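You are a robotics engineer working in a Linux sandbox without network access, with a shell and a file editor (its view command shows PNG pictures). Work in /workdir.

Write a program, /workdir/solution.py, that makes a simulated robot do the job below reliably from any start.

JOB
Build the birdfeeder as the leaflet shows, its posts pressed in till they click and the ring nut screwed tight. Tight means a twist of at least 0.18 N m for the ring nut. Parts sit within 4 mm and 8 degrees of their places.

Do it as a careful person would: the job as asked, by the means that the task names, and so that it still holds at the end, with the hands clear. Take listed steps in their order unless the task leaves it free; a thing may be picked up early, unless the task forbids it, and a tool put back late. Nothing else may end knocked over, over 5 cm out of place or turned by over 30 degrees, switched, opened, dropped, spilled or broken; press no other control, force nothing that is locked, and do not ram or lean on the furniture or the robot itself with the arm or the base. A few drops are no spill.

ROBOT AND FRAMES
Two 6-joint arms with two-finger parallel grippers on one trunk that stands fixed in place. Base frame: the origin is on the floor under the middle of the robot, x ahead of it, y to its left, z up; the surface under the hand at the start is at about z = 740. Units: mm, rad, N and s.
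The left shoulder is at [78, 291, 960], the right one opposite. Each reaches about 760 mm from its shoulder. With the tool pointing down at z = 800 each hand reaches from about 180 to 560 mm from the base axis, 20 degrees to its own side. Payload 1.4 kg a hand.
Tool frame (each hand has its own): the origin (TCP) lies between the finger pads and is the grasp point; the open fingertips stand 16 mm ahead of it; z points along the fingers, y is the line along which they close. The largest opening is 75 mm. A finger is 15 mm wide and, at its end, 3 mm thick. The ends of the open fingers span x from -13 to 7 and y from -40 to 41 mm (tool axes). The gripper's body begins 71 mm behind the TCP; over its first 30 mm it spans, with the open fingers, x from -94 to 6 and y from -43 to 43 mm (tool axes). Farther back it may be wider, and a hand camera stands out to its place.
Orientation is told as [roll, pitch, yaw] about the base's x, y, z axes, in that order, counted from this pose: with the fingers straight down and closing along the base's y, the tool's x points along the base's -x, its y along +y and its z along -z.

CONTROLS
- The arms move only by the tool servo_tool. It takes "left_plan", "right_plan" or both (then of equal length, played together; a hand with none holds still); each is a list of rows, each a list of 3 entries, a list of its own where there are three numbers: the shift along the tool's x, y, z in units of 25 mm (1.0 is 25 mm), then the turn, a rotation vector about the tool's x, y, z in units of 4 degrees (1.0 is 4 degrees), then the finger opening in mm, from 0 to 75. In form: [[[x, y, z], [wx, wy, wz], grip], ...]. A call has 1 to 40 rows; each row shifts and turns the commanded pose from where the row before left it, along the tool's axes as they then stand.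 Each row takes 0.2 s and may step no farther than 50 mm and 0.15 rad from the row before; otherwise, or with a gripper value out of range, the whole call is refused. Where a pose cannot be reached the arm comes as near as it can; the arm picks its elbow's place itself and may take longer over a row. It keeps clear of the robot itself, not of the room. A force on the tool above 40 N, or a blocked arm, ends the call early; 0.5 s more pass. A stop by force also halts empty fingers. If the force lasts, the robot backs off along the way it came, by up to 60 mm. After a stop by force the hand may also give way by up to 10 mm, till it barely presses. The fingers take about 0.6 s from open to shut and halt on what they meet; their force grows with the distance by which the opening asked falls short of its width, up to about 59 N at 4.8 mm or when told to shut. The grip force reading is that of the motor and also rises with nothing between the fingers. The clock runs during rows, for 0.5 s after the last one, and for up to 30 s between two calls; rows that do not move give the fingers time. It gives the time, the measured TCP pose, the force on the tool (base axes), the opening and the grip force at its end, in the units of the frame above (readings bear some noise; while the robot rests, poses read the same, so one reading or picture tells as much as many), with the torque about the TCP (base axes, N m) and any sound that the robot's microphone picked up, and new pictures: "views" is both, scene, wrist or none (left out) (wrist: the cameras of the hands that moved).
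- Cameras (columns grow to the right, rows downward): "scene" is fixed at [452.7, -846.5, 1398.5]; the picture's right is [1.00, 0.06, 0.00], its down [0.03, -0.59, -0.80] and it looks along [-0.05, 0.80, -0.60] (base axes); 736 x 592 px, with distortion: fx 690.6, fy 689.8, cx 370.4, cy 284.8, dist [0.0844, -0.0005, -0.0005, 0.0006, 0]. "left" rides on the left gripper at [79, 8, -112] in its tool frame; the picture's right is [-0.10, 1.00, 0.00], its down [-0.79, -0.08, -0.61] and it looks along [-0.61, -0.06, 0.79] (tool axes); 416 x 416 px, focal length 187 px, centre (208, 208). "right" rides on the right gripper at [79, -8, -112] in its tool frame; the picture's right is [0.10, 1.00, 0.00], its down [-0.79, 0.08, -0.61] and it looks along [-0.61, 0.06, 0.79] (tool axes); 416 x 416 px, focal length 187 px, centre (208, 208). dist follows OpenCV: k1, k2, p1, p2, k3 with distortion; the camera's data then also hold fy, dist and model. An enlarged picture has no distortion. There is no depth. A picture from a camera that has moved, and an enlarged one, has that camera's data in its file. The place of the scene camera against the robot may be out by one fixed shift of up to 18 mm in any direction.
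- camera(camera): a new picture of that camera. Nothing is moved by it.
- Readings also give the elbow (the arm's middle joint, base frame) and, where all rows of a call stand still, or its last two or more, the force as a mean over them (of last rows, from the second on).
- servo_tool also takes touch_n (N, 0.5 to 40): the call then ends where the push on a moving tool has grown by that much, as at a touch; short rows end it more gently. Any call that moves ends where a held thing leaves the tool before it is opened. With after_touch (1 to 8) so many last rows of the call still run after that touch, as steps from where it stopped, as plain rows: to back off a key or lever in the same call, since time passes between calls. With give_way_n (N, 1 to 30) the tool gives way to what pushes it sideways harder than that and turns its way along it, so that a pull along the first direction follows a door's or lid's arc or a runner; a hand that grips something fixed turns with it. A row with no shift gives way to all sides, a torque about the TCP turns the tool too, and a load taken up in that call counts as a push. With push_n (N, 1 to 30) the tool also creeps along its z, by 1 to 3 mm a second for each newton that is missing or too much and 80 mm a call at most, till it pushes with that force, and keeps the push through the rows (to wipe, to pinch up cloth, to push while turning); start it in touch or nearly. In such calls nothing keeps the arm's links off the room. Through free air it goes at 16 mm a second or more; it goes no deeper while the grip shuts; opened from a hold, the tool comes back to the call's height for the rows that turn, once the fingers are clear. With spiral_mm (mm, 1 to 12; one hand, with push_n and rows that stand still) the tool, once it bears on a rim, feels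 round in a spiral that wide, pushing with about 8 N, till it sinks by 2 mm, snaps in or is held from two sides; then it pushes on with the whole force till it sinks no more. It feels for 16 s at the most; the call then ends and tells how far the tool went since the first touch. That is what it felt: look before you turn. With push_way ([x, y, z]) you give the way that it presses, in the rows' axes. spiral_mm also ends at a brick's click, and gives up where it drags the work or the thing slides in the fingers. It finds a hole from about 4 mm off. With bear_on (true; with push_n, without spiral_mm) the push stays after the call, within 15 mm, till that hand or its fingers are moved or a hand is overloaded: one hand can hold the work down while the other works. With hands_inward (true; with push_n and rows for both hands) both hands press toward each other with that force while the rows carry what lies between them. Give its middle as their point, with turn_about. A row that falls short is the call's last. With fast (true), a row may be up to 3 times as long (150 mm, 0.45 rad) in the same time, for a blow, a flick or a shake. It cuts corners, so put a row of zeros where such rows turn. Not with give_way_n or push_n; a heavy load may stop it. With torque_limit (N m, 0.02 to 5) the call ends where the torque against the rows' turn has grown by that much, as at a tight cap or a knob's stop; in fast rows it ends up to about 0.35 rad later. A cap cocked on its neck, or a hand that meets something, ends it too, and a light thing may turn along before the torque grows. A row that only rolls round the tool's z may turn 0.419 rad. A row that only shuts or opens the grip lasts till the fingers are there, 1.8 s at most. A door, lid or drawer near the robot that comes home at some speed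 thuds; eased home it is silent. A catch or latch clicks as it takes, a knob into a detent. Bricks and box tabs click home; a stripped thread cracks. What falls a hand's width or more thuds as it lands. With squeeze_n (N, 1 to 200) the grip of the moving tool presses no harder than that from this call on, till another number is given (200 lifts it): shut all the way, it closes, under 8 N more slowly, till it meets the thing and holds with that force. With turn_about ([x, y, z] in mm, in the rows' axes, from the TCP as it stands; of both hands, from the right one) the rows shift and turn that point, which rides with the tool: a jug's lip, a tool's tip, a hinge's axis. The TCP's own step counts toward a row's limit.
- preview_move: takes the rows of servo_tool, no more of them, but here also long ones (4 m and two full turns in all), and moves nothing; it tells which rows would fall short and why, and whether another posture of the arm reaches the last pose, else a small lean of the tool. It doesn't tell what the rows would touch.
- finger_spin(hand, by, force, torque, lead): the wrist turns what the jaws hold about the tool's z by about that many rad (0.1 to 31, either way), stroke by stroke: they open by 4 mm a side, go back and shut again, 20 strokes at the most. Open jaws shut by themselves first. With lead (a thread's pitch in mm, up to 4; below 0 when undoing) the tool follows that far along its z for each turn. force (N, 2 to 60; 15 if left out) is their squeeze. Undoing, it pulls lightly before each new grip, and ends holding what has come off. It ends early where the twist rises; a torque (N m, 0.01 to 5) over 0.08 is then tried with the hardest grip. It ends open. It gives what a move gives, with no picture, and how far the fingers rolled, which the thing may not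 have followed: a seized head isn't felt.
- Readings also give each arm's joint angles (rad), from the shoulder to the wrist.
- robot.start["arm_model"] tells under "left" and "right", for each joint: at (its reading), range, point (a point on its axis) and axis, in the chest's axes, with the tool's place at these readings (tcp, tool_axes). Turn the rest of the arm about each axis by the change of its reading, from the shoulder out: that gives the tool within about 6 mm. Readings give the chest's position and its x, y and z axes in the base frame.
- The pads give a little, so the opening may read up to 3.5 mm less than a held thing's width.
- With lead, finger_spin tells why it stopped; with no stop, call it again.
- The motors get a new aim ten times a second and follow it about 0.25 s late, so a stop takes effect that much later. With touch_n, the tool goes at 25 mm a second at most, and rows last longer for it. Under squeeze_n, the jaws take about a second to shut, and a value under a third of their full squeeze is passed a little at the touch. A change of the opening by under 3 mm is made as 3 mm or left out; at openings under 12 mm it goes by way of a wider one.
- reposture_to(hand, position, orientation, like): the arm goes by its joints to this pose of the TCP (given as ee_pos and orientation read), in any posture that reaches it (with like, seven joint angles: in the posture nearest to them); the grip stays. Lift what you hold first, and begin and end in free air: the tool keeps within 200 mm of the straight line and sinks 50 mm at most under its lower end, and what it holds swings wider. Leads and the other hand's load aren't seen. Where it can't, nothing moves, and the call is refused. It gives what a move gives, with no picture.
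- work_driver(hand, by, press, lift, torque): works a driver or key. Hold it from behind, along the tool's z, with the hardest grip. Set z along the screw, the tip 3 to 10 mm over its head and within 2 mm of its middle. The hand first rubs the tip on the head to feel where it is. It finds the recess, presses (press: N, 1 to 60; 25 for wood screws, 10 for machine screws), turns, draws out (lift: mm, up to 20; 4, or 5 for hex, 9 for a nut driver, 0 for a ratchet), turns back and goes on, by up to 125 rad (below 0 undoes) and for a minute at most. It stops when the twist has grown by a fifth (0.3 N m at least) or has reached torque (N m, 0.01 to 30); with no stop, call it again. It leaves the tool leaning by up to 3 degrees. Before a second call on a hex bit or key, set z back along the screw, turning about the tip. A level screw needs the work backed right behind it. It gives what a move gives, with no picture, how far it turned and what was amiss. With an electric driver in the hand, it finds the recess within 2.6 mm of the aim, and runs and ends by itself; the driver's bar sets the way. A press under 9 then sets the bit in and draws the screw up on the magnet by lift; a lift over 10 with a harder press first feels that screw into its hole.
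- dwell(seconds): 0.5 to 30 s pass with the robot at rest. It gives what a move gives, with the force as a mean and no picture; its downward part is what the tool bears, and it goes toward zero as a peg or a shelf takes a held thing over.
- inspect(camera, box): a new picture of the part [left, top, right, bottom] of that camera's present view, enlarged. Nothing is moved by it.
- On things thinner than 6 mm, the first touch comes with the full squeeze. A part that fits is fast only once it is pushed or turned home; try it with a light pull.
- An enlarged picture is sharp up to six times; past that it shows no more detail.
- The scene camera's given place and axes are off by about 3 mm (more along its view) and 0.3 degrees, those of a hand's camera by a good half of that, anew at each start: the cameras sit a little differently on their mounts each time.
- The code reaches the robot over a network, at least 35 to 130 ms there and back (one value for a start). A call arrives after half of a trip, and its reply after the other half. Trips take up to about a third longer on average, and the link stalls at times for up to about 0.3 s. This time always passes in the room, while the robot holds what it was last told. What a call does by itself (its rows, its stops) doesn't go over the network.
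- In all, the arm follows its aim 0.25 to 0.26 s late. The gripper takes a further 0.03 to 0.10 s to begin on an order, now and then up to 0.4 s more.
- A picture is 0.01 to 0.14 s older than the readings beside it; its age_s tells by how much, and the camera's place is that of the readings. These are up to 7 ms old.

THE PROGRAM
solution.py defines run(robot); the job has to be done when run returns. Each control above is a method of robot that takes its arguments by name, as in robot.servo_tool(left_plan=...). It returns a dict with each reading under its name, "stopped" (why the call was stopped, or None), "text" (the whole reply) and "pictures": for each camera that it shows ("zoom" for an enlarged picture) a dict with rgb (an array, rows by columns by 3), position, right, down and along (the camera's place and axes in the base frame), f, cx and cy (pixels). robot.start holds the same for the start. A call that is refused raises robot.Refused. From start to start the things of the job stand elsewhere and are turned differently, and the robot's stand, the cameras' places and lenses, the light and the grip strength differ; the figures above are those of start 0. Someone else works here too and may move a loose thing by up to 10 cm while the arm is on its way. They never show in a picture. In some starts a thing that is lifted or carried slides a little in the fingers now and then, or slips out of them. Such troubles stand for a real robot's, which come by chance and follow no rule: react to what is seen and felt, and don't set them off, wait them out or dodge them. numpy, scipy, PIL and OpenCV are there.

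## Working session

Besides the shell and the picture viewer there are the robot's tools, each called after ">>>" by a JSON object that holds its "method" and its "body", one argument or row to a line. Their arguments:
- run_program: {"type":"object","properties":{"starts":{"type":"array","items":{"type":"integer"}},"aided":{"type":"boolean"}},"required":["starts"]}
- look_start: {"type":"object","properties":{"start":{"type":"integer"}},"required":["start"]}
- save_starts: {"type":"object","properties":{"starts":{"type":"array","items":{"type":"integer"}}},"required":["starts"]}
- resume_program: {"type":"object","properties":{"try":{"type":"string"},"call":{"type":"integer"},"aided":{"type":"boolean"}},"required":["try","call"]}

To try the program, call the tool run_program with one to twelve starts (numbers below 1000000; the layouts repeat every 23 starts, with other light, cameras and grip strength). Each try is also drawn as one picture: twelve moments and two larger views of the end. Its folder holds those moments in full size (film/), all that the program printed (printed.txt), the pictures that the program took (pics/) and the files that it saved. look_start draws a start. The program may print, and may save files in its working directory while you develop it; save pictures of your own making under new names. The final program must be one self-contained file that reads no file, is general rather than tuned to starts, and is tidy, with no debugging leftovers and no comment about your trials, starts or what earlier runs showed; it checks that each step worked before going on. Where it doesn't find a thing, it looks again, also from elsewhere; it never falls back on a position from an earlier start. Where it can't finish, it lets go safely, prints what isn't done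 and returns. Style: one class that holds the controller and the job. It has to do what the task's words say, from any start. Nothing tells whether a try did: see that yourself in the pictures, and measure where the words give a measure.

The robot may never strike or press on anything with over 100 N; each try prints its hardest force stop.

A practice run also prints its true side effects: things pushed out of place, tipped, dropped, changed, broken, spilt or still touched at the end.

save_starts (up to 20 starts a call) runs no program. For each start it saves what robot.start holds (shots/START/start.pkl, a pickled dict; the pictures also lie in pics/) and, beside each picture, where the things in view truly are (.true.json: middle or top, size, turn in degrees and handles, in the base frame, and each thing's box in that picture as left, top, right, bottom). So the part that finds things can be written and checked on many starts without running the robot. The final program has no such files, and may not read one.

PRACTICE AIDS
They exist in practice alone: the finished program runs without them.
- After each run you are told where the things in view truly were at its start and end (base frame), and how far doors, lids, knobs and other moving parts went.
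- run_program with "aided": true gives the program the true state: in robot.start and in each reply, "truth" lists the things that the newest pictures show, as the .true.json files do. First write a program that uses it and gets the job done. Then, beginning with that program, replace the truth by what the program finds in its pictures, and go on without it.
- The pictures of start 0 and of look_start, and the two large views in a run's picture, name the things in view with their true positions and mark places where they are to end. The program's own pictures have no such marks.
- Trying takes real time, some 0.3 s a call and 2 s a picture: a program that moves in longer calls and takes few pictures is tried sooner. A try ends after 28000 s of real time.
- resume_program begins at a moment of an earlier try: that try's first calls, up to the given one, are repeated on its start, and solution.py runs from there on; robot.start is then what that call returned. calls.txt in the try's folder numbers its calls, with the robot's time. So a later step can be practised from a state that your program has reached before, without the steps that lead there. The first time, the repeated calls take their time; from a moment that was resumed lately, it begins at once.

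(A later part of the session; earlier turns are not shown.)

```bash
cd /workdir && cat src/d_plan.py
```

```text
# ---------------------------------------------------------------- planning

HOVER, FARTHEST, RIM_OPENING, STROKE_OPENING, TWIST = 50, 595, 38.0, 50.0, 0.36
PAD = np.array(list(product(np.linspace(-6, 7, 14), np.linspace(-6, 16, 23))))
LINE_OF_SIGHT = np.linspace((68, 0, -95, 4), (20, 0, -22, 14), 7)
ROUND = radians(np.arange(0, 360, 15))
TILTS = radians([-35, -25, -12, 0, 12, 24, 35, 45, 55, 65, 78, 90])


def opening_for(width):
    return np.clip(width + 12.0, 25, 75)


def pinch(point, headings, width, depth, cost=0.0, lean=0.0, skew=0.0, slope=0.0, upward=(-2, 2), rough=False,
          upright=False):
    """Ways to close the fingers on a point of a part, along lines with these headings and this slope.
    Fingers that come with a lean or a skew turn the part square to themselves. upward bounds the rise of the
    tool's x in the part's frame. A rough pinch is only good for laying the part elsewhere, an upright one
    only for a part that stands."""
    return [Record(point=np.array(point, float), across=unit(np.array([cos(a), sin(a), slope])), width=width,
                   opening=opening_for(width + 36 * abs(skew) + 22 * abs(lean)), askew=about(2, skew) @ about(0, lean),
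                   depth=depth, cost=cost, upward=upward, rough=rough, upright=upright) for a in headings]


def kind_of(pinches, turns, mouth, clear=0.0, drop=0.0, throat=4.0, play=0.4, berth=0.0):
    """How a part is held, and the turns that leave it alike. Heights above its seat: where it meets
    its guide, where it is clear of the feeder, and from where it may slide home by itself. play is how many
    degrees it may roll between the pads, and berth the least opening with which the fingers rise clear of it."""
    return Record(pinches=sum(pinches, []), turns=about(2, np.array(turns)), mouth=mouth,
                  clear=max(clear, mouth), drop=drop, inside=mouth - throat, play=play, berth=berth)


QUARTERS, HALVES, ACROSS = ROUND[::6], ROUND[::12], ROUND[6::12]
SEAT = Record(cone=FLOOR, post=FLOOR, pane=FLOOR + 15, cup=FLOOR, perch=FLOOR, frame=FLOOR + POST_SHOULDER,
              roof=FLOOR + POST_SHOULDER + 6, washer=206.5, nut=217.2)
WASHER_TOP = SEAT.washer + 5
ROD_END = shape_of(lathe(0, 0, SEAT.washer, ROD_TOP - 0.8, 2.72, 2.72, 30))
CROWN = joined(shape_of(lathe(0, 0, SEAT.washer, ROD_TOP, 2.72, 2.72, 14), circle(0, 0, ROD_TOP, 2.2, 8)),
               (SHAPES['roof'], shift(z=SEAT.roof)))
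CAPPED_CROWN = joined(CROWN, (SHAPES['washer'], shift(z=SEAT.washer)))
KINDS = {
    'cone': kind_of([pinch((0, 0, 34.5), ROUND, 18, 7)], ROUND, ROD_TOP - SEAT.cone, drop=130),
    'post': kind_of([pinch((0, 0, 112), QUARTERS, 18, 13), pinch((0, 0, 131.3), ROUND, 10, 4.6, 3, upright=True)]
                    + [pinch((0, 0, z), QUARTERS, 18, 6, abs(z - 50) / 20 - 8, rough=True) for z in range(10, 75, 12)],
                    QUARTERS, SOCKET_TOP - SEAT.post),
    'pane': kind_of([pinch((x, 0, 96), ACROSS, 3, 12, abs(x) / 20) for x in (-28, -14, 0, 14, 28)]
                    + [pinch((x, 0, z), ACROSS, 3, 12, 3) for x in (-28, 28) for z in (66, 81)], HALVES,
                    FLOOR + POST_TOP - SEAT.pane, drop=70, throat=14.5),
    'cup': kind_of([pinch((0, 0, 25), ROUND, 39, 9), pinch((0, 0, 25), ROUND, 39, 6, 2)],
                   ROUND, RING_TOP - SEAT.cup, RIM - SEAT.cup, throat=4.5, play=1.5),
    'perch': kind_of([pinch((x, 0, 36), ACROSS, 12, 8, abs(x) / 20 + 12 * abs(sin(2 * lean)), lean)
                      for x in (-40, -20, 0, 20, 40) for lean in radians([0, 14, -14, 28, -28])]
                     + [pinch((x, 0, 36), ACROSS, 12, 8, 16, lean, skew)
                        for x in (-25, 0, 25) for lean in radians([0, 20, -20]) for skew in radians([30, -30])]
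                     + [pinch((15 * i, 0, 36), [0], 12, 5.2, slope=1e3 * j) for i, j in CORNERS],
                     HALVES, RIM - SEAT.perch),
    'frame': kind_of([pinch((44.5 * cos(a) - x * sin(a), 44.5 * sin(a) + x * cos(a), 6), HALVES + a, 29, 5,
                            abs(x) / 10) for a in QUARTERS for x in (-14, 0, 14)],
                     QUARTERS, POST_TOP - POST_SHOULDER, ROD_TOP - SEAT.frame),
    'roof': kind_of([pinch((0, 0, 56.5), ROUND, 29, 9)], QUARTERS, ROD_TOP - SEAT.roof, throat=12, play=3),
    'washer': kind_of([pinch((0, 0, 2.5), ROUND, 26, 2.5)], ROUND, ROD_TOP - SEAT.washer),
    'nut': kind_of([pinch((0, 0, 7), ROUND, 17.7, 6.5, upward=(0.5, 2)), pinch((0, 0, EYE + 3), ACROSS, 6.2, 9),
                    pinch((0, 0, 2.5), ROUND, 17.7, 5.5, 1, upward=(-2, -0.5), rough=True),
                    pinch((0, 0, 21.5), [0], 43, 6, 6, slope=1e3, rough=True),
                    pinch((0, 0, 21.5), [0], 43, 6, 6, slope=-1e3, rough=True)]
                   + [pinch((0, 0, EYE), HALVES, 28.8, 6, 6 + 8 * abs(slope), slope=slope, rough=True)
                      for slope in (-0.75, -0.55, -0.3, 0, 0.3, 0.55, 0.75)],
                   ROUND, ROD_TOP - SEAT.nut, throat=3, play=1.5, berth=STROKE_OPENING),
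}


def seats(kind):
    """Where the parts of a kind belong, in the base's frame."""
    places = {'post': [about(2, a) @ shift(45, 45) for a in QUARTERS],
              'pane': [about(2, a) @ shift(0, 45) for a in QUARTERS],
              'perch': [about(2, a) @ shift(0, 107) for a in QUARTERS],
              'cup': [shift(79 * k, -79) for k in SIGNS]}.get(kind, [np.eye(4)])
    return [place @ shift(z=getattr(SEAT, kind)) for place in places]


def pad_poses(below, above):
    """Tool poses, one for each tilt, whose pads reach so far below the origin and lie evenly about it."""
    frames = about(1, pi - TILTS)
    ahead, up = (frames[:, k, (0, 2)] @ PAD.T for k in (0, 2))
    lowest = up.min(1)
    touching = up <= lowest[:, None] + below + above
    return shift(-(ahead * touching).sum(1) / touching.sum(1), 0, -lowest - below) @ frames


RIM_GRIPS = np.vstack([about(2, side) @ shift(x, 107, RIM - 4) @ about(2, turn) @ pad_poses(5, 4)[2:9]
                       for side in QUARTERS for x in (-78, 0, 78) for turn in HALVES])


def ways_to_take(kind, where, rough=False):
    """Tool poses for taking a part that lies at where, with the fingertips kept above what it lies on,
    and the grips that come of them; both in the part's frame. The hand leans to the faces of a post or a pane."""
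    rows, floor = [], underside(kind, where)
    for way in KINDS[kind].pinches:
        point, across = carry(where, way.point), where[:3, :3] @ way.across
        sloping = abs(across[2]) > (0.2 if way.rough else 0.135)
        allowed = way.rough <= rough and (not way.upright or where[2, 2] > 0.99)
        if allowed and (not sloping or kind in RACK_PLACES and abs(across[2]) < 0.75):
            tools = (about(0, np.arcsin(across[2] * sloping))
                     @ pad_poses(min(way.depth, point[2] - floor - 0.8), way.depth))
            square_on = inv(where) @ shift(*point) @ about(2, np.arctan2(-across[0], across[1]))
            rows += [(pick, grip, way.width, way.opening, way.cost + abs(tilt - 0.15) * 2)
                     for pick, grip, tilt in zip(square_on @ way.askew @ tools, square_on @ tools, TILTS)
                     if way.upward[0] < grip[2, 0] < way.upward[1]]
    picks, grips, widths, openings, costs = (np.array([row[k] for row in rows], float) for k in range(5))
    return Record(picks=picks.reshape(-1, 4, 4), grips=grips.reshape(-1, 4, 4), widths=widths, openings=openings,
                  costs=costs)


def clearance(balls, obstacles, enough=30.0):
    """For each set of balls, how near it comes to the table or to a (shape, pose) obstacle."""
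    points, radii = balls[..., :3].reshape(-1, 3), balls[..., 3].ravel()
    room = np.minimum(points[:, 2] - radii - TABLE + np.where(radii < 5, 10, 0), enough)
    for shape, where in obstacles:
        reach = np.abs(where[:3, :3]) @ (shape.high - shape.low) / 2 + enough
        near = np.arange(len(points))
        for axis, middle in zip((1, 0, 2), carry(where, shape.middle)[[1, 0, 2]]):
            near = near[np.abs(points[near, axis] - middle) < reach[axis] + radii[near]]
        if len(near):
            room[near] = np.minimum(room[near], distance(shape, carry(inv(where), points[near])) - radii[near])
    return room.reshape(balls.shape[:-1]).min(-1)


def merit(model, tools, openings, obstacles, enough=7.0):
    """How well the arm can stand at tool poses: up to enough, and -inf where it can't."""
    rows = np.c_[tools.reshape(-1, 16), np.broadcast_to(openings, tools.shape[:-2]).ravel()]
    joints = joints_for(model, tools.reshape(-1, 4, 4))
    spare, out = leeway(joints), np.full(len(rows), -np.inf)
    usable = np.flatnonzero(spare > 0.09)
    _, first, same = np.unique(np.round(rows[usable] @ np.sqrt(np.arange(2, 19)), 5),
                               return_index=True, return_inverse=True)
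    first = usable[first]
    for opening in np.unique(rows[first, 16]):
        chosen = first[rows[first, 16] == opening]
        for part in np.array_split(chosen, len(chosen) // 300 + 1):
            out[part] = clearance(arm_balls(model, joints[part], hand_balls(model.side, opening)), obstacles, enough)
    out[usable] = out[first][same]
    stretch = np.maximum(norm(rows[:, (3, 7)] - model.root[:2, 3], axis=1) - 400, 0)
    strain = 16 * np.maximum(0.3 - spare, 0) + 15 * np.maximum(0.8 - joints[:, 2], 0) + 0.012 * stretch
    return np.where(out > 1, out - strain, -np.inf).reshape(tools.shape[:-2])


def headroom(kind, where, tools):
    """How far tool poses must be raised for the fingertips to be clear above the part."""
    tips = carry(tools, [(7, 0, 16), (-6, 0, 16)])[..., 2].min(-1)
    return carry(where, np.vstack(hulls(SHAPES[kind])))[:, 2].max() + 7 - tips


def pick_merits(model, ways, kind, where, obstacles):
    """How well the arm can take a part that lies at where, and lift it, in each of the ways."""
    tools, openings = shift(z=4 * raised(kind, where)) @ where @ ways.picks, ways.openings
    value = merit(model, tools, openings, obstacles + [(SHAPES[kind], where)], 4) + 3
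    for heights in np.linspace(0, np.maximum(headroom(kind, where, tools) + 15, HOVER), 4):
        good = np.isfinite(value)
        value[good] = np.minimum(value[good], merit(model, (shift(z=heights) @ tools)[good], openings[good], obstacles))
    eyes = (shift(z=HOVER) @ tools @ shift(79, 0, -112))[:, :3, 3]
    return value - ways.costs - 6 * hidden(CHEST, carry(where, SHAPES[kind].middle), eyes, 8)


def place_merits(model, grips, widths, goals, obstacles, kind=None):
    """For each grip and goal, the merit of coming down to it, and the height to let go at.
    The goals are the seats of a kind of part, or else places on the table."""
    hover, drop, berth = (KINDS[kind].clear + 20, KINDS[kind].drop, KINDS[kind].berth) if kind else (HOVER, 0, 0)
    tools = goals[None] @ grips[:, None]
    openings = np.broadcast_to(np.maximum(widths[:, None] + 7.0, berth), tools.shape[:2])
    value = np.full(tools.shape[:2], np.inf)
    best, release = -value, np.zeros_like(value)
    for height in np.linspace(hover, 0, int(hover // 14) + 2):
        good = value > -np.inf
        value[good] = np.minimum(value[good], merit(model, shift(z=height) @ tools[good], openings[good], obstacles))
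        if height <= drop:
            better = value - height / 10 > best
            best[better], release[better] = value[better] - height / 10, height
    if kind and np.isfinite(best).any():
        good = np.isfinite(best)
        sight = placed_balls(shift(z=KINDS[kind].mouth) @ tools[good], LINE_OF_SIGHT)
        best[good] += np.clip(clearance(sight, obstacles, 0), -12, 0) / 2
    return best, release


def widest_stroke(model, foot, obstacles):
    """The worth of the best clockwise stroke round the ring of the nut on the rod, and its tool poses from
    the nut's foot. The camera should stay above the nut."""
    tools = yaws(360, 5)[::-1, None] @ shift(z=EYE) @ pad_poses(8, 8)
    value = np.minimum(*(merit(model, shift(*foot + (0, 0, z)) @ tools, STROKE_OPENING, obstacles) for z in (0, 8)))
    value = np.minimum.accumulate([np.roll(value, -k, 0) for k in range(31)]) + np.arange(31)[:, None, None]
    value -= 20 * np.maximum(TILTS - radians(55), 0)
    length, first, tilt = np.unravel_index(value.argmax(), value.shape)
    return value.max(), np.roll(tools[:, tilt], -first, 0)[:length + 1]


def parking(side):
    return shift(250, 440 * side, 1030) @ pointing(0.4 * side, 0.25)


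def route(model, start, goal, tool_balls, obstacles, random):
    """Corner points of a way through the joints' space that keeps clear of things, or None."""
    def room(joints):
        return clearance(arm_balls(model, joints, tool_balls), obstacles, 16)

    ends = np.array([start, goal])
    at_ends = room(ends)

    def clear(joints):
        away = norm((joints[:, None] - ends) * LEVERS, axis=2)
        return room(joints) >= np.minimum((at_ends - np.maximum(0.35 * at_ends, 1) + 0.12 * away).min(1), 15)

    def passable(a, b):
        return clear(np.linspace(a, b, int(norm((b - a) * LEVERS) / 9) + 2)).all()

    if passable(start, goal):
        return ends
    tools = links(model, ends)[3]
    nodes = [ends] + [joints_for(model, away) for step in (25, 60, 110, 170)
                      for away in (shift(z=step) @ tools, tools @ shift(z=-step))]
    nodes.append(joints_for(model, parking(model.side)))
    for count, spread in ((0, 0), (20, 60), (60, 100), (150, 150)):
        between = start + np.outer(random.uniform(-0.2, 1.2, count).clip(0, 1), goal - start) - (0, 0.25, 0.15, 0, 0, 0)
        nodes.append(between + random.normal(size=(count, 6)) * spread / np.maximum(LEVERS, 300))
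        points = np.vstack(nodes)[2:].clip(LOW + 0.09, HIGH - 0.09)
        points = np.vstack([ends, points[clear(points)]])
        cost = norm((points[:, None] - points) * LEVERS, axis=2) + 20
        proven = set()
        for _ in range(250):
            before = dijkstra(cost, indices=1, return_predecessors=True)[1]
            way = [0]
            while way[-1] > 1 or way == [0]:
                way.append(before[way[-1]])
            if way[-1] < 0:
                break
            for edge in zip(way, way[1:]):
                if edge not in proven and not passable(*points[list(edge)]):
                    cost[edge] = cost[edge[::-1]] = np.inf
                    cost[list(edge)] += 10
                    break
                proven.add(edge)
            else:
                return points[way]
    return None
```

```bash
cd /workdir && cat src/e_class.py
```

```text
# ---------------------------------------------------------------- the job

class GivenUp(Exception):
    pass


class Builder:
    """Moves the arms, keeps track of the parts and builds the feeder. A step that fails raises RuntimeError."""

    def __init__(self, robot):
        self.robot, self.reading = robot, robot.start
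        self.random = np.random.default_rng(0)
        self.things, self.glimpses, self.flaws, self.arms = [], [], [], []
        self.task = self.datum = None
        self.clicks = self.failures = 0
        for name, side in (('left', 1), ('right', -1)):
            arm = Record(name=name, side=side, plain=arm_model(side), model=arm_model(side), opening=75.0,
                         load=None, parked=False, free_height=TABLE, table=None, sightings=[])
            arm.aim = arm.read = read_pose(robot.start, name)
            arm.mount = arm.first_mount = arm.told_mount = inv(arm.read) @ camera_pose(robot.start['pictures'][name])
            self.arms.append(arm)

    # ------------------------------------------------------------ where things are

    def note(self, reply):
        self.reading = reply
        self.clicks += 'snap' in reply.get('heard', '')
        for arm in self.arms:
            arm.read = read_pose(reply, arm.name)

    def joints(self, arm):
        return joints_for(arm.plain, arm.read)

    def tool(self, arm):
        return links(arm.model, self.joints(arm))[3]

    def width(self, arm):
        return self.reading[arm.name + '_width']

    def carried(self, arm, *without):
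        """Balls that cover the hand and its load, in the tool's frame."""
        balls = hand_balls(arm.side, max(self.width(arm), arm.opening))
        if arm.load is None or any(arm.load is thing for thing in without):
            return balls
        return np.vstack([balls, placed_balls(inv(arm.load.grip), balls_of(SHAPES[arm.load.kind]))])

    def balls(self, arm, *without):
        return arm_balls(arm.model, self.joints(arm), self.carried(arm, *without))

    def other(self, arm):
        return self.arms[arm is self.arms[0]]

    def free_arm(self, point):
        """The arm on the point's side, unless it has a load."""
        arm = self.arms[int(point[1] < 0)]
        return self.other(arm) if arm.load else arm

    def all_of(self, kind):
        return [thing for thing in self.things if thing.kind == kind and not thing.lost]

    @property
    def base(self):
        return self.things[0]

    def on_feeder(self, thing):
        return np.abs(carry(inv(self.base.pose) @ thing.pose, SHAPES[thing.kind].middle)[:2]).max() < 115

    def places(self, kind):
        """For each seat for this kind of part that is still empty, the poses in which a part fits it."""
        taken = [thing.pose[:2, 3] for thing in self.all_of(kind) if thing.holder is self.base]
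        return [seat @ KINDS[kind].turns for seat in seats(kind)
                if all(norm((self.base.pose @ seat)[:2, 3] - spot) > 10 for spot in taken)]

    def too_far(self):
        """By how much the feeder should come nearer for its empty seats to be within reach."""
        excess = max([(self.base.pose @ turns)[0, 0, 3] - FARTHEST for turns in self.places('perch')], default=0)
        return excess + 20 if excess > 0 else 0

    def missing(self):
        return [kind for kind, count in COUNTS.items() if len(self.all_of(kind)) < count]

    def add(self, kind, where, holder=None):
        """Notes a thing that was found, which may be one that had been lost."""
        lost = [thing for thing in self.things if thing.kind == kind and thing.lost]
        if lost:
            lost[0].holder = None
            return self.move(lost[0], where)
        thing = Record(kind=kind, pose=where, holder=holder, grip=None, lost=False, takes=0)
        self.things.insert(0 if kind == 'base' else len(self.things), thing)
        for part, places in RACK_PLACES.items() if kind == 'rack' else ():
            for place in places:
                self.add(part, where @ place, thing)

    def move(self, thing, where):
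        """Notes that a thing, with all that it holds, stands at where."""
        for part in self.things:
            if part.holder is thing:
                part.pose = where @ inv(thing.pose) @ part.pose
        thing.pose, thing.lost = where, False

    def standing(self, *without):
        """The things that stand about, as (shape, pose)."""
        return [(SHAPES[thing.kind], thing.pose) for thing in self.things
                if thing.grip is None and not thing.lost and not (thing.holder or thing).lost
                and not any(thing is other for other in without)]

    def screens(self, *without):
        """What may hide things from a camera."""
        return self.standing(*without) + [(CHEST, np.eye(4))]

    def whole(self, thing, kinds=KINDS):
        """A thing's shape together with the parts of these kinds that it holds, and all of these things."""
        parts = [part for part in self.things if part.holder is thing and part.kind in kinds]
        shapes = [(SHAPES[part.kind], inv(thing.pose) @ part.pose) for part in parts]
        return joined(SHAPES[thing.kind], *shapes), [thing] + parts

    def firm(self):
        """The shape of what stands firmly in the feeder and guides the next part, and the things that it covers."""
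        kinds = [part.kind for part in self.things if part.holder is self.base]
        if 'roof' in kinds:
            return CAPPED_CROWN if 'washer' in kinds else CROWN, self.whole(self.base, set(kinds) - {'nut'})[1]
        return self.whole(self.base, ('post', 'frame'))

    def expected(self, kind):
        """The shape that a missing thing of this kind should show."""
        lost = [thing for thing in self.things if thing.kind == kind and thing.lost]
        return self.whole(lost[0])[0] if lost else FULL_RACK if kind == 'rack' else SHAPES[kind]

    def obstacles(self, arm=None, *without):
        """What the arms must keep clear of; for one arm, the other arm too."""
        shapes = [shape for kind, shape in UNSEEN.items() if not self.all_of(kind)]
        lost = [(SHAPES[thing.kind], thing.pose) for thing in self.things if thing.lost or (thing.holder or thing).lost]
        if arm:
            balls = self.balls(self.other(arm), *without)
            shapes.append(shape_of(*(lathe(x, y, z - r, z + r, r, r) for x, y, z, r in balls)))
        return self.screens(*without) + lost + [(shape, np.eye(4)) for shape in shapes]

    # ------------------------------------------------------------ moving

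    def play(self, arm, aims, pace=48.0, **options):
        """Sends the hand through commanded poses, by at most pace mm a row. Returns whether it was stopped short."""
        poses, arm.parked = [arm.aim], False
        for aim in aims:
            start, step = poses[-1], gap(poses[-1], aim)
            count = int(max(norm(step[:3]) / pace, norm(step[3:]) / 0.14)) + 1
            poses += [nudged(start, step * k / count, start[:3, 3]) for k in range(1, count + 1)]
        for first in range(0, len(poses) - 1, 40):
            part = np.array(poses[first:first + 41])
            rows = [[list(step[:3, 3] / 25), list(turn_of(step) / radians(4)), float(arm.opening)]
                    for step in inv(part[:-1]) @ part[1:]]
            self.note(self.robot.servo_tool(**{arm.name + '_plan': rows}, **options))
            arm.aim = part[-1]
            if self.reading['stopped'] or 'out of reach' in self.reading['text']:
                arm.aim = abreast(part[0], part[-1], arm.read) if "row's line" in self.reading['text'] else arm.read
                return True
        return False

    def glide(self, arm, aim, pace=20.0, **options):
        """Moves the commanded pose straight to aim."""
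        return self.play(arm, [aim], pace, **options)

    def aim_for(self, arm, tool):
        return links(arm.plain, joints_for(arm.model, tool))[3]

    def reach(self, arm, tool, pace=20.0, **options):
        """Moves the hand straight to a true pose."""
        return self.glide(arm, self.aim_for(arm, tool), pace, **options)

    def creep(self, arm, step, rows=3):
        """Moves the commanded joints slowly by a step."""
        start = joints_for(arm.plain, arm.aim)
        return self.play(arm, links(arm.plain, np.linspace(start, start + step, rows + 1)[1:])[3])

    def lack(self, arm, tool):
        return joints_for(arm.model, tool) - self.joints(arm)

    def step(self, arm, tool, rise=0.0, gain=1.0):
        """Moves briskly to a true pose, making up for the arm's lag. The joints stick least if the
        hand is on its way down already, or else rises first."""
        if norm((arm.aim - arm.read)[:3, 3]) > 20:
            raise RuntimeError('the %s hand is held back' % arm.name)
        aim = links(arm.plain, joints_for(arm.plain, arm.aim) + gain * self.lack(arm, tool))[3]
        change = gap(arm.aim, shift(z=rise) @ aim)
        if norm(change[:3]) > 35 or norm(change[3:]) > 0.1:
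            self.glide(arm, shift(z=max(rise, 8)) @ aim, 12)
        if self.play(arm, [shift(z=height) @ aim for height in ((rise, rise, rise / 2, 0) if rise else (0,))]):
            raise RuntimeError('the %s hand met something' % arm.name)

    def travel(self, arm, tool):
        """Takes the hand and its load to a true pose, round whatever is in the way. As the robot takes
        only shifts, the note of its commanded pose is then drawn a little toward the reading."""
        corners = route(arm.model, self.joints(arm), joints_for(arm.model, tool), self.carried(arm),
                        self.obstacles(arm), self.random)
        if corners is None:
            raise RuntimeError('there is no free way for the %s hand' % arm.name)
        aims = links(arm.plain, np.vstack([np.linspace(a, b, 200) for a, b in zip(corners, corners[1:])]))[3]
        steps = inv(aims[:-1]) @ aims[1:]
        effort = np.maximum(norm(steps[:, :3, 3], axis=1) / 36, norm(turn_of(steps), axis=1) / 0.125)
        effort = np.r_[0, np.cumsum(effort)]
        to_corner = np.abs(effort[:, None] - np.r_[effort[::200], effort[-1]]).min(1)
        rows = np.r_[0, np.cumsum(np.diff(effort) / np.minimum(0.25 + 0.75 * to_corner[1:], 1))]
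        picks = np.searchsorted(rows, np.linspace(0, rows[-1], int(rows[-1]) + 2)[1:]).clip(0, len(aims) - 1)
        slack, arm.free_height = gap(arm.aim, aims[0]), TABLE
        if norm(slack[:3]) > 8 or norm(slack[3:]) > 0.02:
            self.glide(arm, aims[0])
        if self.play(arm, aims[np.r_[picks, -1]]):
            raise RuntimeError('the %s arm was stopped on its way' % arm.name)
        arm.free_height = tool[2, 3]
        if not arm.load:
            arm.aim = nudged(arm.aim, gap(arm.aim, arm.read) / 4, arm.aim[:3, 3])

    def set_fingers(self, arm, opening, squeeze=200):
        arm.opening = opening
        self.play(arm, [arm.aim], squeeze_n=squeeze)

    def park(self, arm):
        if not arm.parked:
            self.travel(arm, parking(arm.side))
            arm.parked = True

    # ------------------------------------------------------------ looking

    def look(self, arm, points=None):
        """A picture from the hand's camera, enlarged round the points if any are given."""
        if points is None:
            picture = self.robot.camera(camera=arm.name)['pictures'][arm.name]
        else:
            spots = pixels(self.lens(arm), points).clip(0, PICTURE)
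            half = np.clip(np.ptp(spots, axis=0).max() / 2 + 4, PICTURE / 12, PICTURE / 2)
            middle = ((spots.min(0) + spots.max(0)) / 2).clip(half, PICTURE - half)
            box = np.r_[middle - half, middle + half].clip(0, PICTURE)
            picture = self.robot.inspect(camera=arm.name, box=[float(side) for side in box])['pictures']['zoom']
        arm.read = camera_pose(picture) @ inv(arm.told_mount)
        own, other = placed_balls(self.tool(arm), hand_balls(arm.side, self.width(arm))), self.other(arm)
        return view_of(picture, self.tool(arm) @ arm.mount, np.vstack([own, self.balls(other, other.load)]))

    def lens(self, arm):
        whole = self.robot.start['pictures'][arm.name]
        return Record(camera=self.tool(arm) @ arm.mount, f=whole['f'], centre=(whole['cx'], whole['cy']))

    def look_at(self, arm, kind, poses, margin):
        """An enlarged picture of a thing that has one of these poses, give or take the margin."""
        corners = np.vstack(hulls(FULL_RACK if kind == 'rack' else SHAPES[kind]))
        if kind == 'base':
            corners = corners[corners[:, 2] <= RIM]
        corners = carry(np.array(poses), corners).reshape(-1, 3)
        return self.look(arm, np.vstack([corners + (margin * i, margin * j, 0) for i, j in CORNERS]))

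    def gazes(self, arm, point, distances, tilts=range(-10, 40, 15), asides=(0,), alone=False):
        """Free poses from which the hand's camera has the point above the fingertips, the nearest first.
        If alone, the other arm is left out of account."""
        azimuth = np.arctan2(point[1] - 300 * arm.side, point[0] - 60)
        heading, tilt, far, aside = np.array(list(product(radians(range(-80, 81, 20)), radians(tilts),
                                                          distances, asides))).T
        seen = arm.mount[:3, 3] + far[:, None] * unit(np.outer(aside, (0, 1, 0)) + (-0.24, 0, 0.97))
        tools = shift(*point) @ pointing(azimuth + heading, tilt) @ shift(*-seen.T)
        eyes = (tools @ arm.mount)[:, :3, 3]
        good = merit(arm.model, tools, 75, self.obstacles(None if alone else arm) + [(LEAFLET, np.eye(4))], 25) > 20
        good &= tools[:, 2, 3] > TABLE + 100
        for shape, where in self.screens(*self.all_of('base')):
            if shape.high[2] > 100:
                unhidden = good & ~hidden(shape, carry(inv(where), point), carry(inv(where), eyes), 6)
                good = unhidden if unhidden.any() else good
        tools = tools[good]
        return tools[np.argsort(norm((joints_for(arm.model, tools) - self.joints(arm)) * LEVERS, axis=1))]

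    def face(self, arm, point, distances, variety=1):
        """Brings the empty hand to look at a point, from one of so many poses. Returns whether it can."""
        tools = self.gazes(arm, point, distances)[:variety]
        if len(tools):
            arm.opening = 75.0
            self.travel(arm, self.random.choice(tools))
        return len(tools) > 0

    def patches(self, view, table, kind):
        """Guesses at things of this kind in the view, apart from the things that are known.
        A painted part also shows on the wood of the base or the rack."""
        masks, free = colours(view, table)
        known = np.zeros(free.shape, np.uint8)
        for shape, where in self.standing():
            for corners in hulls(shape):
                if kind not in PAINTED or np.ptp(corners[:, :2], axis=0).max() < 200:
                    spots = pixels(view, carry(where, corners)).clip(-2000, 2000)
                    cv2.fillConvexPoly(known, cv2.convexHull(np.int32(spots)), 1)
        known = cv2.dilate(known, np.ones((int(view.f / 45) | 1,) * 2, np.uint8)) > 0
        solids = hulls(self.expected(kind))[{'rack': slice(1, None), 'perch': slice(3)}.get(kind, slice(None))]
        return guesses(view, masks[kind] & ~known, free & ~known, solids, attitudes(kind)) if solids else []

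    def identify(self, arm, kind, guesses):
        """Looks closely at the guesses for a patch. Returns the fit if such a thing truly is there."""
        view = self.look_at(arm, kind, [guess.pose for guess in guesses], 12)
        patches = self.patches(view, arm.table, kind)
        if not patches:
            return None
        starts, eye = [option.pose for option in patches[0]], view.camera[:3, 3]
        shape, views = self.expected(kind), [shadowless(view) if kind == 'nut' else view]
        dropped = kind in PAINTED and any(thing.lost and thing.takes for thing in self.things)
        depth, tilt = {'nut': (3, 10), 'base': (10, 3), 'rack': (10, 3)}.get(kind, (4, 3 if dropped else 1.5))
        if kind == 'base':
            starts = starts[0] @ yaws(360, 90)
        elif dropped:
            starts += [shift(*(eye - carry(start, shape.middle)) * RACK_TOP / (eye[2] - TABLE)) @ start
                       for start in starts if kind != 'perch' or start[2, 2] < 0.7]

        def proof(result):
            sunk = dropped and clearance(placed_balls(result.pose, balls_of(shape) * (1, 1, 1, 0)),
                                         self.standing()) < -5
            return 0 if sunk else result.count * result.quality ** 2

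        spread = (12, 12, depth, tilt, tilt, 8)
        found = max((fit(views, shape, start, spread, self.screens(), 14, reaches=FAR) for start in starts), key=proof)
        if (dropped or kind in UNSEEN) and found.quality < 0.8 and patches[0][0].score > 0.5:
            found = max((locate(views, shape, start, spread, self.screens(), shape.middle, 12 if dropped else 45)
                         for start in starts), key=proof)
        found.score = patches[0][0].score
        middle = carry(found.pose, SHAPES[kind].middle)
        score, quality = {'nut': (0.45, 0.62), 'base': (0.3, 0.68), 'rack': (0.3, 0.72)}.get(kind, (0.3, 0.62))
        likely = found.score > score and found.quality > quality - 0.06 * dropped and proof(found)
        apart = clearance(np.r_[middle, 0][None, None], self.standing())[0] > 1
        if not (likely and apart and within_reach(middle) and found.count > len(shape.edges) / 4):
            return None
        again = any(kind == other and norm(middle - spot) < 12 and norm(eye - place) > 60
                    for other, spot, place in self.glimpses)
        self.glimpses.append((kind, middle, eye))
        return found if again or kind in UNSEEN or found.score * found.quality > 0.5 - 0.06 * dropped else None

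    def scan(self, arm, kinds):
        """Adds the things of these kinds that the hand's camera can make out from where it is."""
        view = self.look(arm)
        arm.table = table_tint(view)
        for kind in kinds:
            for options in self.patches(view, arm.table, kind)[:COUNTS[kind] + 1]:
                middle = carry(options[0].pose, SHAPES[kind].middle)
                near = norm((middle - view.camera[:3, 3])[:2]) < 1.7 * (view.camera[2, 3] - TABLE)
                if kind in self.missing() and options[0].score > 0.25 and within_reach(middle) and near:
                    found = self.identify(arm, kind, options)
                    if found:
                        self.add(kind, found.pose)
        return view

    def rummage(self, thing, body):
        """Looks for a lost post or pane by its edges, on the base or the rack, where its colour doesn't show."""
        shape, corners = SHAPES[thing.kind], carry(body.pose, padded(hulls(SHAPES[body.kind])[0], 10))
        arm, (whole, parts) = self.free_arm(corners.mean(0)), self.whole(body)

        def fits(view, starts, reaches):
            results = [fit([view], shape, start, (15, 15, 9, 12, 12, 8), self.screens(), 14, reaches=reaches)
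                       for start in starts]
            return sorted(results, key=worth, reverse=True)

        self.park(self.other(arm))
        if not self.face(arm, corners.mean(0), (320, 380), 20):
            return
        view = self.look(arm, padded(corners, 15))
        found = locate([view], whole, body.pose, (10, 10, 4, 1.3, 1.3, 3), self.screens(*parts), whole.middle, 10)
        self.move(body, found.pose if found.quality > 0.6 else body.pose)
        view = unexplained(view, self.standing())
        starts, flips = list(thing.pose @ about(0, radians(range(-45, 46, 15)))), np.eye(4)[None]
        if thing.kind == 'post':
            starts += posts_along_edges(view, corners)
            flips = np.vstack([yaws(90, 22.5), shift(z=POST_SHOULDER) @ about(0, pi) @ yaws(90, 22.5)])
        for rough in fits(view, starts, NEAR)[:4]:
            view = unexplained(self.look_at(arm, thing.kind, [rough.pose], 15), self.standing())
            found = fits(view, rough.pose @ flips, FAR)[0]
            if found.quality > 0.72 and found.count > 70:
                return self.add(thing.kind, found.pose)

    def search(self, kinds, near=(400, 0)):
        """Looks over the table, beginning near a place, till no thing of these kinds is missing."""
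        spots = [np.array([x, y, TABLE]) for x in (240, 400, 560, 700) for y in range(-525, 526, 150)]
        for variety in (1, 30):
            for body, thing in product(2 * (self.all_of('base') + self.all_of('rack')), self.things):
                if thing.lost and thing.kind in RACK_PLACES and thing.kind in kinds:
                    self.rummage(thing, body)
            unseen = list(spots)
            while unseen and set(kinds) & set(self.missing()):
                unseen.sort(key=lambda spot: norm(spot[:2] - near))
                spot = unseen.pop(0)
                arm = self.free_arm(spot)
                self.park(self.other(arm))
                if self.face(arm, spot, (270, 320, 380, 450), variety):
                    view = self.scan(arm, [kind for kind in self.missing() if kind in kinds])
                    unseen = [spot for spot in unseen if norm(spot - view.camera[:3, 3]) > 400 or not in_sight(
                        view, spot + [(70 * i, 70 * j, 40) for i, j in CORNERS], self.standing()).all()]
        return not set(kinds) & set(self.missing())

    # ------------------------------------------------------------ calibrating

    def calibrate_mount(self, arm):
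        """Finds the camera's true place on the hand from its view of the fingers."""
        tool = self.tool(arm)
        view = self.look(arm, carry(tool, [(7, -48, 16), (7, 48, 16), (7, 0, -30)]))
        view.camera, view.balls = arm.mount, view.balls[:0]
        found = fit([view], fingers_shape(self.width(arm)), np.eye(4), (3, 3, 3, 0.15, 0.15, 0.15),
                    search=14, anchor=np.zeros(3), reaches=FAR)
        if found.quality > 0.75:
            arm.mount = arm.first_mount = inv(found.pose) @ arm.mount
        return found.quality > 0.75

    def calibrate(self, arm, landmark, count):
        """Finds how the arm truly stands against its readings, from views of a thing on the table."""
        self.park(self.other(arm))
        shape = SHAPES[landmark.kind]
        sightings, tried = [], [self.joints(arm)]
        while len(sightings) < count and len(tried) < 3 * count:
            middle = carry(landmark.pose, (*shape.middle[:2], 20))
            tools = self.gazes(arm, middle, (250, 300, 360), range(-10, 60, 15))
            if not len(tools):
                break
            joints = joints_for(arm.model, tools)
            novelty = norm((joints[:, None] - tried) * (1, 1, 1, 1, 1, 0.5), axis=2).min(1)
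            choice = (novelty - np.linspace(0, 0.3, len(tools))).argmax() if len(tried) > 1 else 0
            self.travel(arm, tools[choice])
            tried.append(joints[choice])
            view = self.look_at(arm, landmark.kind, [landmark.pose], 15 if sightings or arm.sightings else 40)
            found = locate([view], shape, landmark.pose, (20, 20, 20, 4, 4, 4), self.standing(landmark), shape.middle,
                           15 if sightings else 50, 0.7)
            if found.quality < 0.5:
                self.refind(landmark, arm)
            if found.quality < 0.7 or found.count < len(shape.edges) / 3:
                continue
            spread = 0.5 if landmark is self.base else 1.2
            sightings.append((self.joints(arm), inv(view.camera) @ found.pose, len(arm.sightings), spread))
            model, mount, misses = calibration(arm.side, arm.first_mount, arm.sightings + sightings, self.datum)
            if misses[len(arm.sightings):].max() > 4.5 * spread:
                sightings = []
                self.move(landmark, level(found.pose))
            else:
                arm.model, arm.mount = model, mount
                self.move(landmark, level(self.tool(arm) @ mount @ sightings[-1][1]))
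        arm.sightings += sightings
        return len(sightings) == count

    def refind(self, thing, arm):
        """Looks for a thing that isn't where it was."""
        thing.lost = True
        self.scan(arm, [thing.kind])
        if not self.search([thing.kind], thing.pose[:2, 3]):
            raise RuntimeError('the %s cannot be found' % thing.kind)

    def strayed(self, thing):
        """Looks all over the table for a thing that can't be made out in its place. Returns whether it lies there."""
        thing.lost = True
        try:
            self.search([thing.kind], thing.pose[:2, 3])
            return not thing.lost
        finally:
            thing.lost = False

    def find_base(self, arm):
        """Finds the feeder anew from afar, in case it has been moved."""
        shape, parts = self.whole(self.base)
        for variety in (1, 10, 30, 30):
            if self.face(arm, carry(self.base.pose, (0, 0, 60)), (330, 400, 470), variety):
                view = self.look(arm, carry(self.base.pose, padded(np.array([(0, 0, 60)]), 170)))
                found = locate([view], shape, level(self.base.pose), (40, 40, 4, 1.3, 1.3, 12), self.screens(*parts),
                               shape.middle, 110, 0.72)
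                if found.quality > 0.68 and found.count > 80:
                    return self.move(self.base, found.pose)
            self.park(self.other(arm))
        self.strayed(self.base)

    def survey(self):
        """Finds the parts, and calibrates both arms against the base."""
        self.datum = None
        for arm in self.arms:
            arm.model, arm.mount, arm.sightings = arm.plain, arm.first_mount, []
            self.park(arm)
            for heading in (0.8, -0.3, 1.2):
                if self.calibrate_mount(arm):
                    break
                self.travel(arm, shift(250, 440 * arm.side, 1030) @ pointing(heading * arm.side, 0.1))
        if not self.search(['base', 'rack']):
            raise RuntimeError('the base and the rack cannot be found')
        left, right = self.arms
        for arm in (right, left):
            if not self.calibrate(arm, self.base, 7):
                raise RuntimeError('the base cannot be seen well')
            if arm is right:
                self.datum = self.base.pose
        self.park(left)
        self.find_base(right)
        if norm(gap(self.datum, self.base.pose)[:2]) > 6:
            raise RuntimeError('the base was moved while the arms were being calibrated')
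        self.calibrate(right, self.all_of('rack')[0], 3)
        self.search(['frame', 'roof'], (450, 400))
        for thing in (self.all_of('frame') + self.all_of('roof'))[:1]:
            self.calibrate(self.free_arm(thing.pose[:3, 3]), thing, 3)
        self.search(COUNTS, (300, 500))
```

```bash
cd /workdir && cat src/b_models.py
```

```text
# ---------------------------------------------------------------- shapes

SIGNS = (-1, 1)
CORNERS = list(product(SIGNS, SIGNS))


def line(start, end, count, radius=0.0, core=0.0):
    """Samples of a sharp edge or, given a radius, of a bar that is rounded about a square core."""
    start, end = np.array(start, float), np.array(end, float)
    return [('edges', (*point, *unit(end - start), radius, core))
            for point in np.linspace(start, end, count + 2)[1:-1]]


def circle(x, y, z, r, count):
    return [('edges', (x + r * cos(a), y + r * sin(a), z, -sin(a), cos(a), 0, 0, 0))
            for a in np.arange(count) * 2 * pi / count]


def square(x, y, z, half, count):
    return sum((line((x - half, y + k * half, z), (x + half, y + k * half, z), count)
                + line((x + k * half, y - half, z), (x + k * half, y + half, z), count)
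                for k in SIGNS), [])


def risers(x, y, foot, top, half_x, half_y, count):
    return sum((line((x + i * half_x, y + j * half_y, foot), (x + i * half_x, y + j * half_y, top), count)
                for i, j in CORNERS), [])


def block(x, y, foot, top, half_x, half_y):
    return [('blocks', (x, y, (foot + top) / 2, half_x, half_y, (top - foot) / 2))]


def lathe(x, y, foot, top, foot_r, top_r, count=0):
    """A solid of revolution, with so many samples on each side of its outline."""
    slope = (top_r - foot_r) / (top - foot)
    return [('lathes', (x, y, foot, top, foot_r, slope))] + [
        ('flanks', (x, y, z, foot_r + slope * (z - foot), slope, k))
        for z in np.linspace(foot, top, count + 2)[1:-1] for k in SIGNS]


def shape_of(*pieces):
    """Collects edges for fitting pictures and solids for hiding and for collisions."""
    rows = sum(pieces, [])
    shape = Record(**{name: np.array([row for kind, row in rows if kind == name], float).reshape(-1, width)
                      for name, width in (('edges', 8), ('flanks', 6), ('blocks', 6), ('lathes', 6))})
    bounds = [(b[:3], b[3:]) for b in shape.blocks]
    for x, y, foot, top, r, slope in shape.lathes:
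        r = max(r, r + slope * (top - foot))
        bounds.append((np.array([x, y, (foot + top) / 2]), np.array([r, r, (top - foot) / 2])))
    shape.low = np.min([middle - half for middle, half in bounds], 0)
    shape.high = np.max([middle + half for middle, half in bounds], 0)
    shape.middle = (shape.low + shape.high) / 2
    return shape


def joined(shape, *others):
    """One shape made of this one and of others, given as (shape, pose), that stand square on it."""
    pieces = []
    for part, where in ((shape, np.eye(4)),) + others:
        turn = where[:3, :3]
        pieces += [('edges', (*carry(where, e[:3]), *turn @ e[3:6], *e[6:])) for e in part.edges]
        pieces += [('flanks', (*carry(where, f[:3]), *f[3:])) for f in part.flanks]
        pieces += [('blocks', (*carry(where, b[:3]), *np.abs(turn) @ b[3:])) for b in part.blocks]
        pieces += [('lathes', (*carry(where, c[:3]), c[3] + where[2, 3], *c[4:])) for c in part.lathes]
    return shape_of(pieces)


def hulls(shape):
    """Corner points of each of the shape's solids."""
    angles = np.arange(12) * pi / 6
    return [b[:3] + b[3:] * list(product(SIGNS, repeat=3)) for b in shape.blocks] + [
        np.vstack([np.c_[x + radius * cos(angles), y + radius * sin(angles), np.full(12, z)]
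                   for z, radius in ((foot, r), (top, r + slope * (top - foot)))])
        for x, y, foot, top, r, slope in shape.lathes]


def balls_of(shape):
    """Balls that cover the shape, for when it is carried."""
    pitch = np.clip(np.prod(np.sort(shape.high - shape.low)[1:]) ** 0.5 / 7, 9, 24)
    counts = np.ceil((shape.high - shape.low) / pitch).astype(int)
    cell = (shape.high - shape.low) / counts
    points = shape.low + cell * (np.indices(counts).reshape(3, -1).T + 0.5)
    points = points[distance(shape, points) < 0.45 * pitch]
    return np.c_[points, np.full(len(points), 0.6 * cell.max())]


def distance(shape, points):
    """Signed distance from points in the shape's frame to its solids."""
    p = points[:, None]
    beyond = np.abs(p - shape.blocks[:, :3]) - shape.blocks[:, 3:]
    x, y, foot, top, r, slope = shape.lathes.T
    out, up, height = np.hypot(p[..., 0] - x, p[..., 1] - y) - r, p[..., 2] - foot, top - foot
    nearest = np.clip((out * slope + up) / (1 + slope ** 2), 0, height)
    wall = np.hypot(out - slope * nearest, up - nearest)
    return np.c_[norm(np.maximum(beyond, 0), axis=-1) + np.minimum(beyond.max(-1), 0),
                 np.where(out > slope * np.clip(up, 0, height), wall, np.max([-up, up - height, -wall], 0))].min(1)


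FLOOR, RIM, SOCKET_TOP, RING_TOP, ROD_TOP, RACK_TOP = 8.5, 24.0, 21.9, 16.1, 222.0, 18.0
POST_SHOULDER, POST_TOP, PANE_TOP, EYE = 125.7, 136.0, 108.0, 28.0


def base_shape():
    pieces = [square(0, 0, RIM, 115, 36), square(0, 0, RIM, 99, 30), square(0, 0, 0.8, 115, 12),
              risers(0, 0, 0, RIM, 115, 115, 4), block(0, 0, 0, FLOOR, 115, 115),
              lathe(0, 0, FLOOR, 180, 2.95, 2.95, 28), lathe(0, 0, 180, ROD_TOP - 0.8, 2.95, 2.95, 24),
              circle(0, 0, ROD_TOP, 2.2, 16)]
    for k in SIGNS:
        pieces += [block(107 * k, 0, 0, RIM, 8, 115), block(0, 107 * k, 0, RIM, 115, 8),
                   circle(79 * k, -79, RING_TOP, 21.4, 24), circle(79 * k, -79, RING_TOP, 18.4, 24),
                   circle(79 * k, -79, FLOOR, 21.4, 12), lathe(79 * k, -79, FLOOR, RING_TOP, 21.4, 21.4)]
    for i, j in CORNERS:
        x, y = 45 * i, 45 * j
        pieces += [square(x, y, SOCKET_TOP, 13.4, 7), square(x, y, SOCKET_TOP, 9.4, 5),
                   square(x, y, FLOOR, 13.4, 4), risers(x, y, FLOOR, SOCKET_TOP, 13.4, 13.4, 3),
                   block(x, y, 0, SOCKET_TOP, 13.4, 13.4),
                   circle(35 * i, 107 * j, RIM, 3.3, 8), circle(107 * j, 35 * i, RIM, 3.3, 8)]
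    return shape_of(*pieces)


def post_shape(half=8.85, groove=2.05):
    pieces = [risers(0, 0, 1, POST_SHOULDER, half, half, 16), square(0, 0, 0, half, 10),
              risers(0, 0, 15, POST_SHOULDER, groove, half, 7),
              risers(0, 0, 15, POST_SHOULDER, half, groove, 7), block(0, 0, 0, POST_SHOULDER, half, half),
              square(0, 0, 15, half, 4), lathe(0, 0, POST_SHOULDER, POST_TOP, 5, 5, 3), circle(0, 0, POST_TOP, 4.5, 16)]
    for i, j in CORNERS:
        corner = (i * half, j * half, POST_SHOULDER)
        pieces += [line((i * groove, j * half, POST_SHOULDER), corner, 3),
                   line((i * half, j * groove, POST_SHOULDER), corner, 3)]
    return shape_of(*pieces)


def pane_shape(half=39.2, thick=1.4):
    return shape_of(block(0, 0, 0, PANE_TOP, half, thick), risers(0, 0, 0, PANE_TOP, half, thick, 22),
                    *(line((-half, k * thick, z), (half, k * thick, z), 18)
                      for k in SIGNS for z in (0, PANE_TOP)))


def perch_shape(half=52, thick=6, edge=4, bar=36.1, leg=3):
    core, end = thick - edge, half - thick
    pieces = [block(0, 0, bar - thick, bar + thick, end, core), block(0, 0, bar - core, bar + core, end, thick),
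              block(0, 0, bar - 4.3, bar + 4.3, half - 2, 4.3), line((-end, 0, bar), (end, 0, bar), 30, edge, core)]
    for k in SIGNS:
        pieces += [lathe(35 * k, 0, 0, bar - thick, leg, leg, 9), circle(35 * k, 0, 0, leg, 10),
                   line((k * end, -core, bar), (k * end, core, bar), 3, edge, core),
                   line((k * end, 0, bar - core), (k * end, 0, bar + core), 3, edge, core)]
    return shape_of(*pieces)


def frame_shape(outer=59, inner=30.1, top=12):
    middle, half = (outer + inner) / 2, (outer - inner) / 2
    return shape_of(risers(0, 0, 0, top, outer, outer, 3),
                    *(square(0, 0, z, outer, 24) + square(0, 0, z, inner, 12) for z in (0.3, top)),
                    *(block(k * middle, 0, 0, top, half, outer) + block(0, k * middle, 0, top, outer, half)
                      for k in SIGNS),
                    *(circle(45 * i, 45 * j, top, 5.5, 14) for i, j in CORNERS))


def roof_shape(half=85, brim=6, eaves=11, knob=14.9, neck=46.2, top=66.3):
    steps = [(z, half + (knob - half) * (z - eaves) / (neck - eaves)) for z in (eaves, 22, 34)]
    return shape_of(square(0, 0, brim, half, 30), square(0, 0, eaves, half, 30),
                    *(block(0, 0, brim, z, a, a) for z, a in steps), lathe(0, 0, eaves, neck, half, knob),
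                    block(0, 0, 0, brim, 29, 29), lathe(0, 0, neck, top, knob, knob, 8),
                    circle(0, 0, top, knob, 30), circle(0, 0, top, 3.5, 16), circle(0, 0, neck, knob, 12))


def cup_shape(foot=16.9, heel=1.2, rim=20, top=25.95, ridge=18.5, crest=27.05):
    return shape_of(circle(0, 0, top, rim, 40), circle(0, 0, crest, ridge, 16), circle(0, 0, heel, foot, 30),
                    lathe(0, 0, heel, top, foot, rim, 10), lathe(0, 0, top, crest, rim, ridge),
                    lathe(0, 0, 0, heel, foot - 1.5, foot))


def barrel_pieces(radius=8.87, length=12.9):
    return [lathe(0, 0, 0, length, radius, radius, 8), lathe(0, 0, length, length + 4, radius, 6, 2),
            circle(0, 0, 0, radius, 28), circle(0, 0, length, radius, 12), circle(0, 0, 0, 3.9, 10)]


def nut_shape(eye=EYE, ring=11.7, wire=3.3):
    pieces = barrel_pieces()
    for a in np.arange(32) * pi / 16:
        x, z = ring * cos(a), eye + ring * sin(a)
        pieces += [[('edges', (x, 0, z, -sin(a), 0, cos(a), wire, 0))]]
    for a in np.arange(12) * pi / 6:
        z = eye + ring * sin(a)
        pieces += [block(ring * cos(a), 0, z - 2, z + 2, 2, wire - 0.5)]
    return shape_of(*pieces)


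def rack_shape(near=-233, far=26, half=135, top=RACK_TOP):
    corners = [(near, -half), (far, -half), (far, half), (near, half)]
    return shape_of(block((near + far) / 2, 0, 0, top, (far - near) / 2, half),
                    *(circle(x, y, top, 3.3, 6) for x in (-211, -161) for y in (-105, -35, 35, 105)),
                    *(line((*corners[k - 1], z), (*corners[k], z), 30) for k in range(4) for z in (0.5, top)))


def fingers_shape(opening):
    pieces = [block(-44, 0, -86, -62, 50, 46)]
    for k in SIGNS:
        tip, heel, root, crest, knee, top = ((x, k * (opening / 2 + y), z) for x, y, z in (
            (5.7, 0.2, 14.6), (-7.3, 0.2, 14.6), (-44.4, 2, -28.1),
            (5.7, 2.9, 13.6), (5.6, 7.6, -12.1), (5.6, 23.7, -50.1)))
        pieces += [line(tip, heel, 6), line(heel, root, 20), line(crest, knee, 14), line(knee, top, 20),
                   line(tip, (*crest[:2], tip[2]), 3)]
    return shape_of(*pieces)


SHAPES = {
    'base': base_shape(), 'rack': rack_shape(), 'post': post_shape(), 'pane': pane_shape(),
    'perch': perch_shape(), 'frame': frame_shape(), 'roof': roof_shape(), 'nut': nut_shape(), 'cup': cup_shape(),
    'cone': shape_of(circle(0, 0, 0, 30, 40), circle(0, 0, 2.85, 30, 40), circle(0, 0, 42, 9, 24),
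                     circle(0, 0, 42, 3.66, 16), lathe(0, 0, 0, 2.85, 30, 30),
                     lathe(0, 0, 2.85, 26, 30, 9, 10), lathe(0, 0, 26, 42, 9, 9, 8)),
    'washer': shape_of(circle(0, 0, 5, 13, 40), circle(0, 0, 0, 13, 40), circle(0, 0, 5, 3.54, 20),
                       lathe(0, 0, 0, 5, 13, 13, 2)),
}
BARREL = shape_of(*barrel_pieces())
CHEST = shape_of(block(0, 0, 770, 872, 168, 470), block(-60, 0, 870, 1900, 110, 90), block(0, 0, 1400, 1900, 200, 200),
                 *(lathe(60, 300 * k, 850, 1000, 75, 75) for k in SIGNS))
LEAFLET = shape_of(block(800, 0, TABLE, 880, 190, 350), block(830, 0, TABLE, 1020, 150, 350))
UNSEEN = {'base': shape_of(block(560, 0, TABLE, TABLE + ROD_TOP, 280, 280)),
          'rack': shape_of(block(550, 0, TABLE, TABLE + POST_TOP, 300, 700))}
RACK_PLACES = {'post': [shift(0, y, 4) for y in (105, 35, -35, -105)],
               'pane': [shift(x, y, 4) @ about(2, pi / 2) for x in (-109, -57) for y in (62, -62)]}
FULL_RACK = joined(SHAPES['rack'], *((SHAPES[kind], place) for kind in RACK_PLACES for place in RACK_PLACES[kind]))

COUNTS = dict(base=1, rack=1, roof=1, frame=1, cone=1, cup=2, perch=4, washer=1, nut=1, post=4, pane=4)
PAINTED = ('cone', 'cup', 'perch', 'roof')


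def yaws(span, pitch):
    return about(2, radians(np.arange(0, span, pitch)))


def attitudes(kind):
    """The ways in which a loose thing may rest on the table, each with the turns that differ."""
    if kind == 'nut':
        rests = [shift(z=z) @ about(0, lean) @ about(2, roll) @ shift(z=-18) for z, lean, roll
                 in ((8.7, pi / 2, -0.5), (7.7, 1.76, 0), (8.7, pi / 2, 0.5), (12.4, 1.36, pi / 2))]
        return [yaws(360, 15) @ rest for rest in rests] + [yaws(180, 30)]
    if kind == 'perch':
        return [yaws(180, 10)] + [yaws(180, 10) @ shift(z=6) @ about(0, roll) @ shift(z=-36)
                                  for roll in (-1.49, 1.49, pi)]
    if kind == 'post':
        return [yaws(90, 15), yaws(360, 10) @ shift(z=8.85) @ about(0, pi / 2) @ shift(z=-68)]
    if kind == 'pane':
        return [yaws(180, 10) @ shift(z=1.4) @ about(0, pi / 2) @ shift(z=-54)]
    if kind == 'rack':
        return [about(2, radians(np.arange(-30, 31, 6)))]
    return [yaws(90, 9) if kind in ('base', 'roof', 'frame') else yaws(1, 1)]


def rested(kind, where):
    """The pose raised or lowered till the thing rests on the table; the nut also tips till it lies lowest."""
    axis, pivot = unit(np.cross(where[:3, 2], (0, 0, 1))), carry(where, (0, 0, 16))
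    poses = np.array([nudged(where, np.r_[0, 0, 0, axis * radians(angle)], pivot)
                      for angle in (range(-25, 26) if kind == 'nut' else [0])])
    lowest = carry(poses, np.vstack(hulls(SHAPES[kind])))[..., 2].min(1)
    return shift(z=TABLE - lowest.max()) @ poses[lowest.argmax()]


def underside(kind, where):
    """The height of the thing's lowest point."""
    return carry(where, np.vstack(hulls(SHAPES[kind])))[:, 2].min()


def raised(kind, where):
    """Whether the thing lies on something else than the table."""
    return underside(kind, where) > TABLE + 7


def fallen(thing):
    return thing.kind in ('perch', 'post') and thing.pose[2, 2] < 0.7


def within_reach(point):
    return 150 < point[0] < 800 and abs(point[1]) < 650
```

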